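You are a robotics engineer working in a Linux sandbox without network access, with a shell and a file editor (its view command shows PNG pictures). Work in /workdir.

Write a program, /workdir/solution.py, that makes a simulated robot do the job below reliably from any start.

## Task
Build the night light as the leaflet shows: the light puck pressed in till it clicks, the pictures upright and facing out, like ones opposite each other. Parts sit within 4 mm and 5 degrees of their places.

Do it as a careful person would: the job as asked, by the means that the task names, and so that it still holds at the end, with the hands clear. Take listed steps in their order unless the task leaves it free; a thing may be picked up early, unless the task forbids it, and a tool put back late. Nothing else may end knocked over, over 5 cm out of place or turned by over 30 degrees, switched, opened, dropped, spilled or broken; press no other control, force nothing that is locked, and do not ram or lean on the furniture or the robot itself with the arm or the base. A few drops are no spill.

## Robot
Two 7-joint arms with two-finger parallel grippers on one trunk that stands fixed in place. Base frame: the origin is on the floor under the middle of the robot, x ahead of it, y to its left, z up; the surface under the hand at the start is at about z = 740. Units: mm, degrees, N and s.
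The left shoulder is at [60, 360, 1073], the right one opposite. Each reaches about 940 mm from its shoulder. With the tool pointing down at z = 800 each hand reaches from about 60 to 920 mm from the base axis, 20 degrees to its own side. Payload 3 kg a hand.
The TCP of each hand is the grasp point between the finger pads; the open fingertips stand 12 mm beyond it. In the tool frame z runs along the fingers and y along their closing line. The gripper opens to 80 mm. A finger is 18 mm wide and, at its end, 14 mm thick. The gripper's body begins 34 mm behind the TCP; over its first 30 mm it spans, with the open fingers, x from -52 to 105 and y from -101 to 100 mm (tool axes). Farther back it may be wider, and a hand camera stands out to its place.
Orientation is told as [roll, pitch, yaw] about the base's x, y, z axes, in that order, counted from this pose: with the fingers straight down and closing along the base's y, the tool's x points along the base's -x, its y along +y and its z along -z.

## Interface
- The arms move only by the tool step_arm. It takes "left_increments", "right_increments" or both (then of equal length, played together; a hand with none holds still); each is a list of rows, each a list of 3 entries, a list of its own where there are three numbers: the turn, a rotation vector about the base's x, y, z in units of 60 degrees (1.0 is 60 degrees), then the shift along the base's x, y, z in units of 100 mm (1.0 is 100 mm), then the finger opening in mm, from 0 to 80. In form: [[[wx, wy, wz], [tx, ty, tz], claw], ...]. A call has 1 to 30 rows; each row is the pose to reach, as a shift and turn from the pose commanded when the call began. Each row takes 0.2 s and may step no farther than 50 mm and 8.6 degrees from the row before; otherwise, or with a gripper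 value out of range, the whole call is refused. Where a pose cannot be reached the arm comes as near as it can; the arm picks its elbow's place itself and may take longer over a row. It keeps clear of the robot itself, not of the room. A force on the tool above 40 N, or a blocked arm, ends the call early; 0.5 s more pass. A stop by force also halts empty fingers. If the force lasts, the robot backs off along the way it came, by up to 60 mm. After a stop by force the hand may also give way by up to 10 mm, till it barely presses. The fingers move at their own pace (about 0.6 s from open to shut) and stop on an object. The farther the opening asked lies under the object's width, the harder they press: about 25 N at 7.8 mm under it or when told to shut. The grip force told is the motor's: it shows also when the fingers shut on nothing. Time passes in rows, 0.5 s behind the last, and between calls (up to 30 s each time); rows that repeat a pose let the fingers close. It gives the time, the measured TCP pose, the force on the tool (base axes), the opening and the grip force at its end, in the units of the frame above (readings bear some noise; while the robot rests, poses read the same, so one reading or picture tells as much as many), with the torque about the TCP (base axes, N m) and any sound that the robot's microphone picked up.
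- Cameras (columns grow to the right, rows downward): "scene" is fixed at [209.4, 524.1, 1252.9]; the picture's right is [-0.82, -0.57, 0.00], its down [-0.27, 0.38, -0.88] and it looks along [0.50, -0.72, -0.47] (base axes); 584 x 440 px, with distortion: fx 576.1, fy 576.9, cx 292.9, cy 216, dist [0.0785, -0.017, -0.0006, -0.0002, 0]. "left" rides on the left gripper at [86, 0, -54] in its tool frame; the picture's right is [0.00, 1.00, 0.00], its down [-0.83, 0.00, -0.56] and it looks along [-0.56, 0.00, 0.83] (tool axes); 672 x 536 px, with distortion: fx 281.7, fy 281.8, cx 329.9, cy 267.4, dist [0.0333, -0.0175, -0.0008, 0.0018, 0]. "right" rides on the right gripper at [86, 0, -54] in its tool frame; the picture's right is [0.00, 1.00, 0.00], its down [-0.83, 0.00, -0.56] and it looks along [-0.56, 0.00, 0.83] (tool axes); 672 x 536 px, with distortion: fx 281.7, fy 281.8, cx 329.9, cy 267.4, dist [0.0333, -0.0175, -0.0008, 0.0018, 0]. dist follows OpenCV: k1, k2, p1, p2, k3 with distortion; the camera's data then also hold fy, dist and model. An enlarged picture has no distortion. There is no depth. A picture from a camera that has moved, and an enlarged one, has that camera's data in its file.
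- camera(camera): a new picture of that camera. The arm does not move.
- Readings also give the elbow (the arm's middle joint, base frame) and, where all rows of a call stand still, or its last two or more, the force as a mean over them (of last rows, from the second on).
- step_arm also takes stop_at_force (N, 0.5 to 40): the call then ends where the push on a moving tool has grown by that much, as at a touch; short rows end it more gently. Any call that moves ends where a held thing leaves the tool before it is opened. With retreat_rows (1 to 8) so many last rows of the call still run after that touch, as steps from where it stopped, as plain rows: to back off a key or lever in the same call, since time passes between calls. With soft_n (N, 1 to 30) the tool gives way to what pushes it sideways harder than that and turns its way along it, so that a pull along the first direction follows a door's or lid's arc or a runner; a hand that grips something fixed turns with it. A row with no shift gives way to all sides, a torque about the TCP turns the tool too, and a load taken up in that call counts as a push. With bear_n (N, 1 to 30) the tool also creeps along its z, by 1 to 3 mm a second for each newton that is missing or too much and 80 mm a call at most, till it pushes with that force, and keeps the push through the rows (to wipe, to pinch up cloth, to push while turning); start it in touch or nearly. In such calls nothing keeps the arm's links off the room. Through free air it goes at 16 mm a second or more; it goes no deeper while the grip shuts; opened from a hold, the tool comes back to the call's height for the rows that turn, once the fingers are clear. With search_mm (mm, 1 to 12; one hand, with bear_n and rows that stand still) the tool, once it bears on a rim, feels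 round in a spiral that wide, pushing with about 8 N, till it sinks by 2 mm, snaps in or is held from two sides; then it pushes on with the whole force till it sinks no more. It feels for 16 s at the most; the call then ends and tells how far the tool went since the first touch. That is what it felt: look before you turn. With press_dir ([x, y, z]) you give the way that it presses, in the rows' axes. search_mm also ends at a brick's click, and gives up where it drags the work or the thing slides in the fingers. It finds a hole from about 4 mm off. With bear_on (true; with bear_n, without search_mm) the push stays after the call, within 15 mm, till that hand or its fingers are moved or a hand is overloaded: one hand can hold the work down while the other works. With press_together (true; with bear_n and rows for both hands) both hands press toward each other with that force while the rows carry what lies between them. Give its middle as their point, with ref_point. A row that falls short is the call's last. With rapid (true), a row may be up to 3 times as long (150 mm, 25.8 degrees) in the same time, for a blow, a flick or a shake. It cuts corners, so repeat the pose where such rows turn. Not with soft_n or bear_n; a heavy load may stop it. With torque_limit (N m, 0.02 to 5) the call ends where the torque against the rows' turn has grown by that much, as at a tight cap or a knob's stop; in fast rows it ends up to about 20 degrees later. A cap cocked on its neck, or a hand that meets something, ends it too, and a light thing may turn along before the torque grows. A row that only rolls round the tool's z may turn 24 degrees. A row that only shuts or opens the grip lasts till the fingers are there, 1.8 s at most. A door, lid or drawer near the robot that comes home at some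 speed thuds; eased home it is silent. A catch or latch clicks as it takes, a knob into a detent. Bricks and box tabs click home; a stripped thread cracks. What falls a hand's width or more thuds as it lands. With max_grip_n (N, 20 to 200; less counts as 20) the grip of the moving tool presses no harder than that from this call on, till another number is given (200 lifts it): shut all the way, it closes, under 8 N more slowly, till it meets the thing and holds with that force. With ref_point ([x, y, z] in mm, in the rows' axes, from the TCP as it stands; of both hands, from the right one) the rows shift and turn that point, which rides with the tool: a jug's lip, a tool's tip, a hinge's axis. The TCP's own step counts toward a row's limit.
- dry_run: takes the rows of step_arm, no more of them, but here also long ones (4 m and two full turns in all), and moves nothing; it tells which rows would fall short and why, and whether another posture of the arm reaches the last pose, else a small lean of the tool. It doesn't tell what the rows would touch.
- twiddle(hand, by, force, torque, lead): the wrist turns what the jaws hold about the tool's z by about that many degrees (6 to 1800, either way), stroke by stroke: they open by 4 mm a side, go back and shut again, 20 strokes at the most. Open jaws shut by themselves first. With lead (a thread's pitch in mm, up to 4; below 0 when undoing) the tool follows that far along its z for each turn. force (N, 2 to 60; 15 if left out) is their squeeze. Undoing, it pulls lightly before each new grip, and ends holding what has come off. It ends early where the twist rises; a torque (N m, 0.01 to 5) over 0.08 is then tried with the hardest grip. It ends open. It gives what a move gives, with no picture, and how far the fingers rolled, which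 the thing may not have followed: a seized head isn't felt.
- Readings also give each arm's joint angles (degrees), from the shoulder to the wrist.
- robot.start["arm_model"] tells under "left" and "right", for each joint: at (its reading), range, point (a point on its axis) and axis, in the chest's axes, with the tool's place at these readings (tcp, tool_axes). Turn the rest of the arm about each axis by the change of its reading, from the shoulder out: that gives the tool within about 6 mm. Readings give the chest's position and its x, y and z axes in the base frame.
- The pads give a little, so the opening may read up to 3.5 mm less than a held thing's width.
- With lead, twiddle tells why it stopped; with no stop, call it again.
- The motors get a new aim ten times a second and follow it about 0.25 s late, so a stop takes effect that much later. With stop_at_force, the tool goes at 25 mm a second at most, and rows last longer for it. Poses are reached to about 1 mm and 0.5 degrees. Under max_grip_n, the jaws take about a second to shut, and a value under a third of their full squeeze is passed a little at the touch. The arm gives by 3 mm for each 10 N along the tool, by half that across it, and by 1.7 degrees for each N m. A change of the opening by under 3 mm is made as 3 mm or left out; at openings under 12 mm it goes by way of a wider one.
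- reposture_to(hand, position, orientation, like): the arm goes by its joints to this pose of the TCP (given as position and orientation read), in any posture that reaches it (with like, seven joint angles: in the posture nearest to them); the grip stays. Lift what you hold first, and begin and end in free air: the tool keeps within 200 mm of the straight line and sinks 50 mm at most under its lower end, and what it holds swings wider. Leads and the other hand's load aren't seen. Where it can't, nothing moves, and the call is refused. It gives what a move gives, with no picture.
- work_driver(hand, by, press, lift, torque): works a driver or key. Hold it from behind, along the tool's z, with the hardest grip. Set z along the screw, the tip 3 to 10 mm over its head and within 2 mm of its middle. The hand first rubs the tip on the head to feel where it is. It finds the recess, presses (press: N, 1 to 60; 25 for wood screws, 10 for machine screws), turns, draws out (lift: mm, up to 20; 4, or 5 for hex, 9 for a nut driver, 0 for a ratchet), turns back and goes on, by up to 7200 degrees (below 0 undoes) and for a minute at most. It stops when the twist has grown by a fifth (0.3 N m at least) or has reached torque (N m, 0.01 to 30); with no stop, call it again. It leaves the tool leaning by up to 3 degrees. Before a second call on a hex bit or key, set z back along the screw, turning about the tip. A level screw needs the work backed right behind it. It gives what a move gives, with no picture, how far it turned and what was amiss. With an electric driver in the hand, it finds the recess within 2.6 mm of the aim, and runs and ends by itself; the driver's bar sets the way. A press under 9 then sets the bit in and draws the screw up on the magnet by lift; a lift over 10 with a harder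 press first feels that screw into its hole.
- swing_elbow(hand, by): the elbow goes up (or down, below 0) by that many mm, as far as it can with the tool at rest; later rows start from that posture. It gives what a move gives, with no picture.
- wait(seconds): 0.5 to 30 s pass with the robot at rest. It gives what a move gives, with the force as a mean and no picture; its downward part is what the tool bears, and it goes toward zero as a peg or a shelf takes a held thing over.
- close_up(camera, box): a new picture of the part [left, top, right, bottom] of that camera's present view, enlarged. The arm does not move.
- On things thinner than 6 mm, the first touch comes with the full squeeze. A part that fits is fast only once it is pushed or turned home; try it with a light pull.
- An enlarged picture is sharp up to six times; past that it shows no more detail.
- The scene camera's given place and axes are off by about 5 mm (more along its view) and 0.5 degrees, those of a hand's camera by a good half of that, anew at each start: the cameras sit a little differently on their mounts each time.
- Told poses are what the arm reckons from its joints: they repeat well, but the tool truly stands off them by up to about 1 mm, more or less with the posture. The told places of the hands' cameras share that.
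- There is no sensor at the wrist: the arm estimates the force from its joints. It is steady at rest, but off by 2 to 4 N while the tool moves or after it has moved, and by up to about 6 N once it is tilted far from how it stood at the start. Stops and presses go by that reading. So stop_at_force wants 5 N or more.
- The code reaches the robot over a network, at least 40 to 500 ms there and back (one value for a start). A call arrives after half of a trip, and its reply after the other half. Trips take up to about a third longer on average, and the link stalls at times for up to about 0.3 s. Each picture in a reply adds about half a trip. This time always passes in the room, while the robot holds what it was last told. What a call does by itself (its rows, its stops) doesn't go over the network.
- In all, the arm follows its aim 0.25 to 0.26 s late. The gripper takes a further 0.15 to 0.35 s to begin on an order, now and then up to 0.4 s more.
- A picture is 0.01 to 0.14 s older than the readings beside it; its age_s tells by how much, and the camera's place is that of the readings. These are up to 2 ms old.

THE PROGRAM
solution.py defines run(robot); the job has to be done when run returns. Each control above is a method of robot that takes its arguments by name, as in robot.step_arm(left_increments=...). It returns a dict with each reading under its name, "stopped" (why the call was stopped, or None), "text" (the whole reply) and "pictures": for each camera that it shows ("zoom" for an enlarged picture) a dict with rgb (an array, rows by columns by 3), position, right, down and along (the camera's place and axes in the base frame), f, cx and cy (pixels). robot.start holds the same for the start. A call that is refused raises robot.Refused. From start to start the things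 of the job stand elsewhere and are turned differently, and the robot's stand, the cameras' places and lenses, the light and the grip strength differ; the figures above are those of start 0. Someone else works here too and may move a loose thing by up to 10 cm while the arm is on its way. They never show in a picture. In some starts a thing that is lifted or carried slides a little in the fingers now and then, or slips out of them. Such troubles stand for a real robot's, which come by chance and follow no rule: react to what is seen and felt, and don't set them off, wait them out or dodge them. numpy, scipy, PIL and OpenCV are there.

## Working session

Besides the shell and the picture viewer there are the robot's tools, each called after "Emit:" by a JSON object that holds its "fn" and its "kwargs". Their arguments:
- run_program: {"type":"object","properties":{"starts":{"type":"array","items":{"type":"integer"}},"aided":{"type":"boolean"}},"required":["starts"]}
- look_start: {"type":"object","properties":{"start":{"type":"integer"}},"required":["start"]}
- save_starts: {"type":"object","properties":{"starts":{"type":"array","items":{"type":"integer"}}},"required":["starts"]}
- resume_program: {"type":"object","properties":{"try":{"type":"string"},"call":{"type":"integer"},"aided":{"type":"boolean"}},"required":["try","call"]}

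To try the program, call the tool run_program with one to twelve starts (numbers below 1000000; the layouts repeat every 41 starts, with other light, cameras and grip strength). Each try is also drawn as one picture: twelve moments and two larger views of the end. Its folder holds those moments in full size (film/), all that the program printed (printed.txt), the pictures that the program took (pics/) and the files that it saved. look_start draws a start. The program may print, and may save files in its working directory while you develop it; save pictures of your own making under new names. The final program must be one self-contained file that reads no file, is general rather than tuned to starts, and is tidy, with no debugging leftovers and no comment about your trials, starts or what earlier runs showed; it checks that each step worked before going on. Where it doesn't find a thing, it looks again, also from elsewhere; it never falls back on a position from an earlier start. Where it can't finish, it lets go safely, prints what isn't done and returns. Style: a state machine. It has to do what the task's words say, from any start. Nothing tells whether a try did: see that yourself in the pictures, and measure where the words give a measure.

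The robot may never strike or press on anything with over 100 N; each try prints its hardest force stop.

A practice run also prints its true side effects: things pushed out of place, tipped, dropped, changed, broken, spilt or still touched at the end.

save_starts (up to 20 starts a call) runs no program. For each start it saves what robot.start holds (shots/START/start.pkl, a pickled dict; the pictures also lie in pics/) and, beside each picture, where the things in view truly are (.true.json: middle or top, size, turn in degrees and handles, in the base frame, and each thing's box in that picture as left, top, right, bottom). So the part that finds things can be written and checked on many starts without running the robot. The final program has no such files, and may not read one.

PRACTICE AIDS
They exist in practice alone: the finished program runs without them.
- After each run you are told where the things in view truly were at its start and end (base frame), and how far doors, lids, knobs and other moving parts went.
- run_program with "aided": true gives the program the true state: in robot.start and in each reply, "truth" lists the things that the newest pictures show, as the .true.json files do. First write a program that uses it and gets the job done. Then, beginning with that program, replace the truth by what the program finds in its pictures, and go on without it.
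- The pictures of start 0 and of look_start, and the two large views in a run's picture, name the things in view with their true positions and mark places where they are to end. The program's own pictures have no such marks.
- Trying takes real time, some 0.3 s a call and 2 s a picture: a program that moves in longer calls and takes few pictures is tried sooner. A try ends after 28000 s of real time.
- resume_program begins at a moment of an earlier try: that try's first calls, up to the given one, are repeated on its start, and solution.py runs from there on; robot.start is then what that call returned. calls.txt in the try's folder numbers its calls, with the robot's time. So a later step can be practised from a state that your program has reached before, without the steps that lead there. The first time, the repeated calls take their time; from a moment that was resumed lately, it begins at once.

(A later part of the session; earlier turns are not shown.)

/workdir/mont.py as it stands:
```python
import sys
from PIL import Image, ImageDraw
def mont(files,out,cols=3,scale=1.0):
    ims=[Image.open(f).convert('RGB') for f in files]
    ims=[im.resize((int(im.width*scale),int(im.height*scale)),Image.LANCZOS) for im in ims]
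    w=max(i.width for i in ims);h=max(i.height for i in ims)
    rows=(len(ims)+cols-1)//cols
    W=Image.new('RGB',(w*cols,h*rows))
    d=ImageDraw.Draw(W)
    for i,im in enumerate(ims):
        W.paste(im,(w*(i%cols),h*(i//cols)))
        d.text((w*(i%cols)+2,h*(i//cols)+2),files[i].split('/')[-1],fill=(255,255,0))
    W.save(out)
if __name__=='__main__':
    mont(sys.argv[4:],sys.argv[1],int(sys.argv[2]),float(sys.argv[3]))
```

View /workdir/pics/far_panel_8218.png

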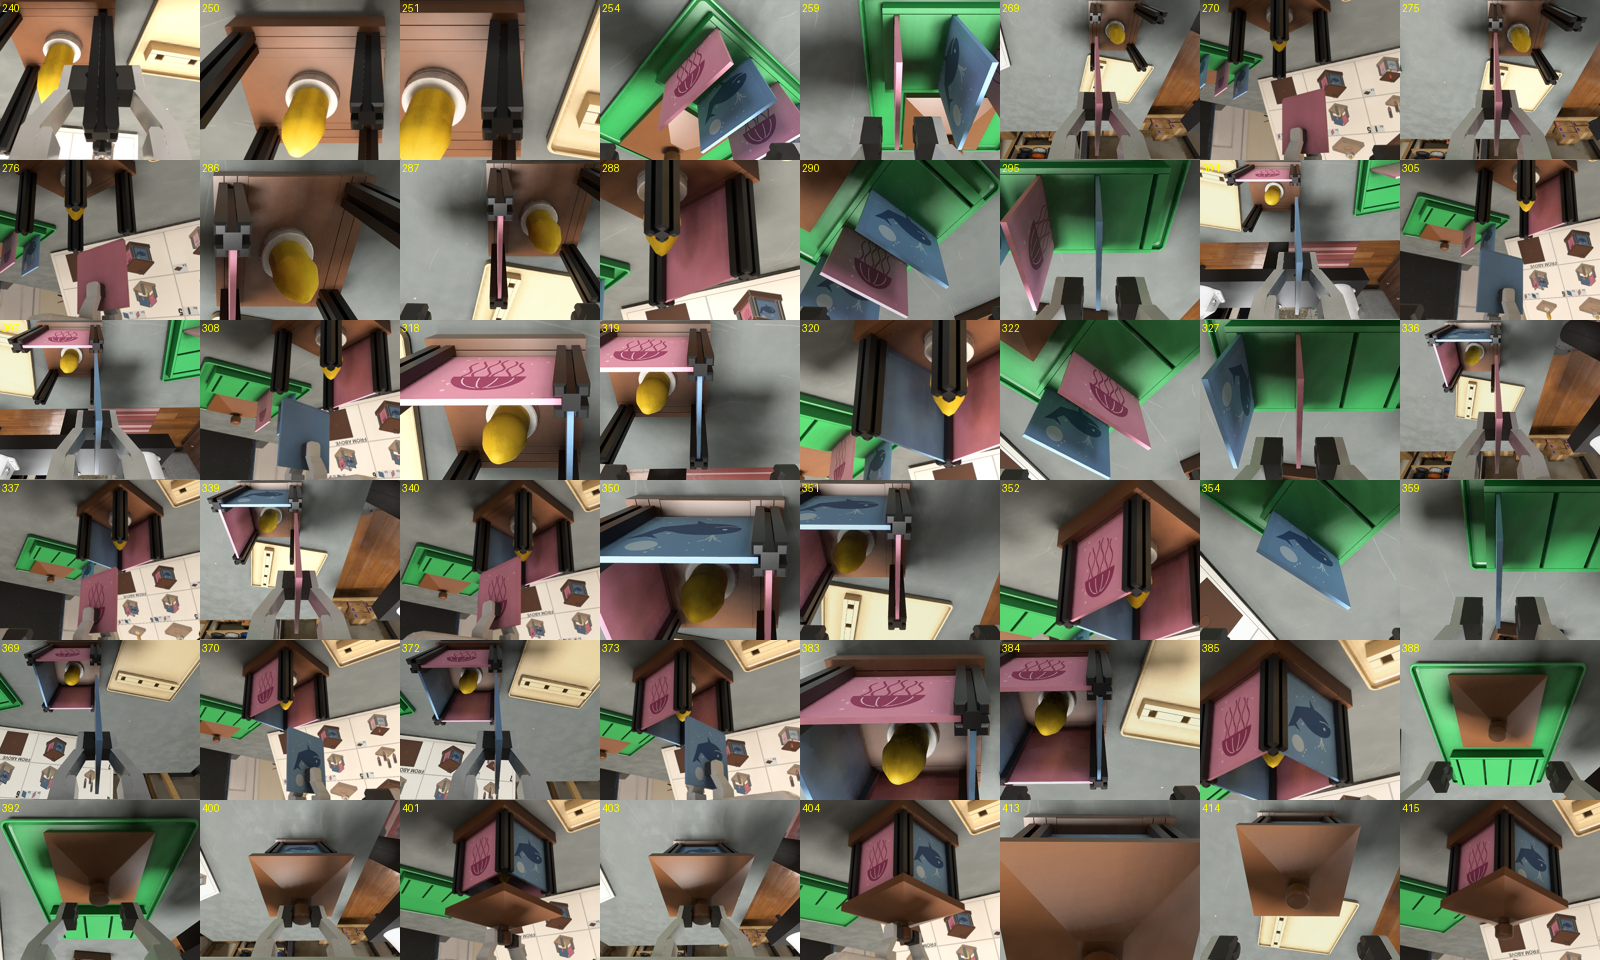

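View /workdir/pics/far_panel_8219.png

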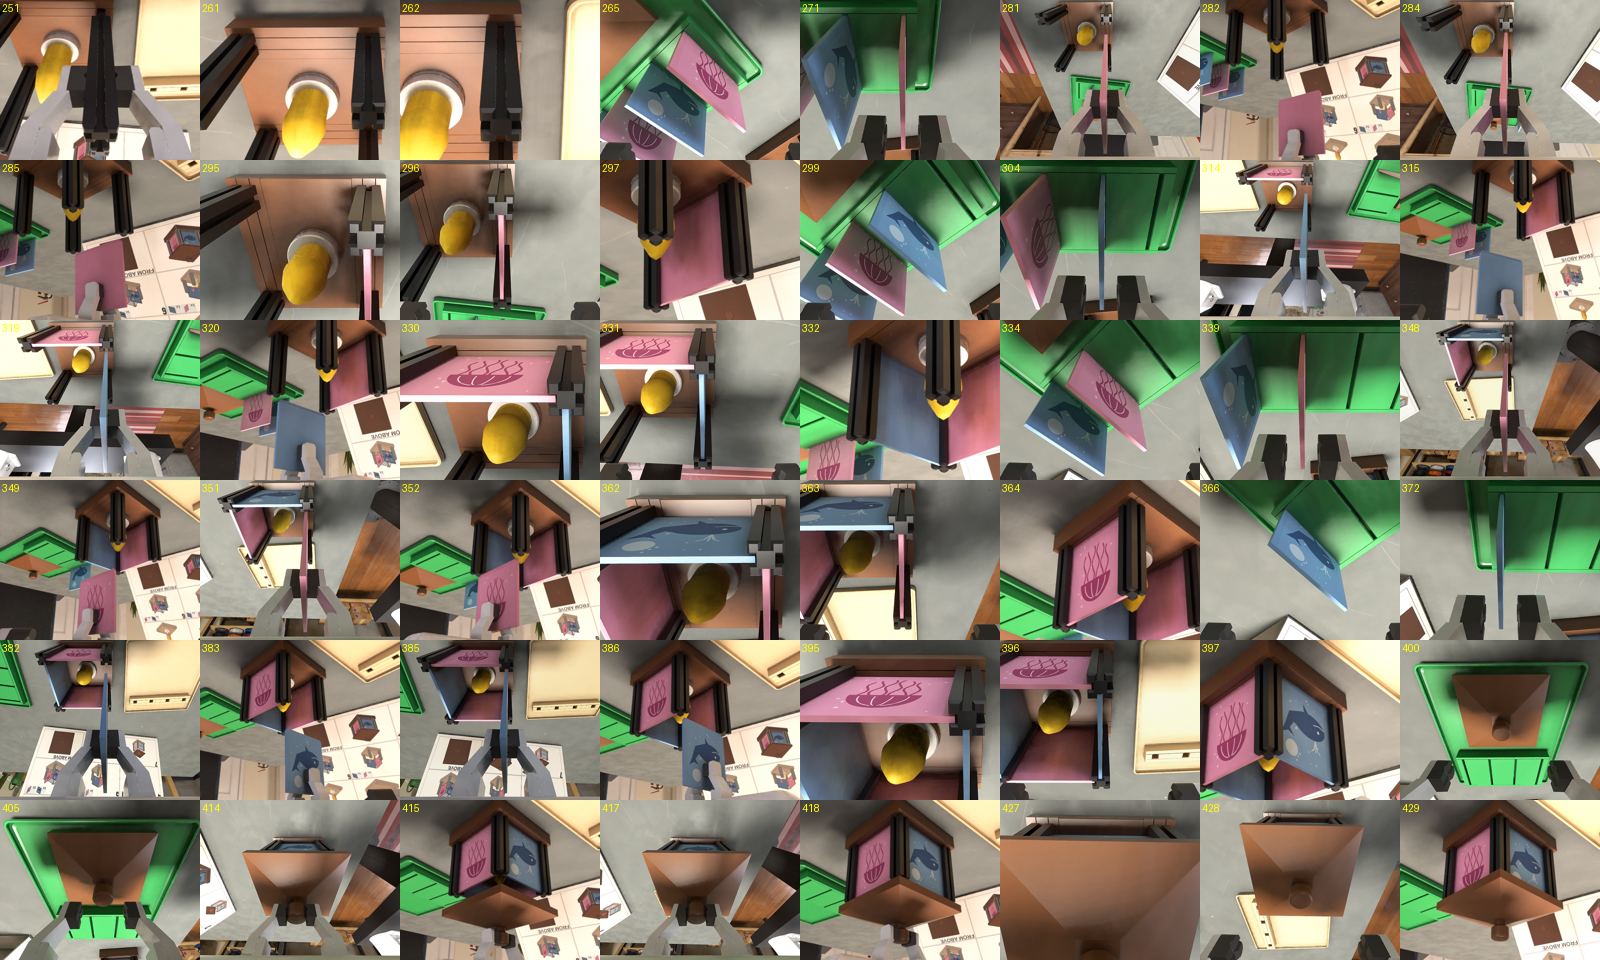

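```bash
cd /workdir; cmp solution.py runs/062_start8223/solution.py && echo identical; python3 mont.py pics/puck_8219.png 5 0.45 $(ls runs/062_start8219/pics/*.png | sed -n 1,20p); grep -ciE "lost|thud" runs/062_start82*/printed.txt | grep -v ":0"
```

```text
identical
```

View /workdir/pics/puck_8219.png

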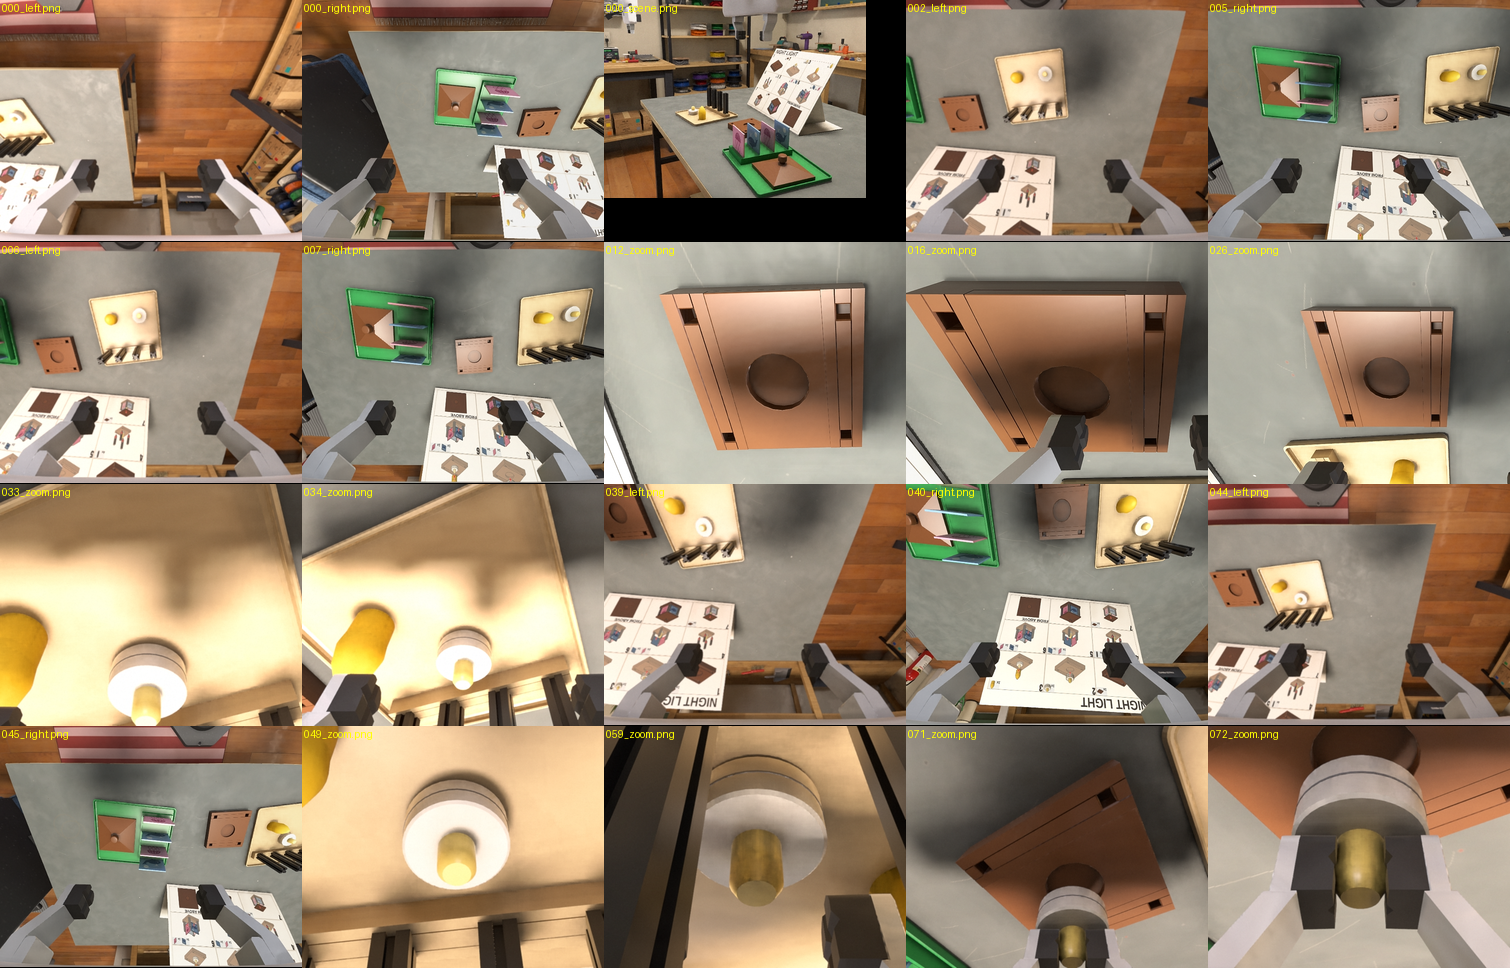

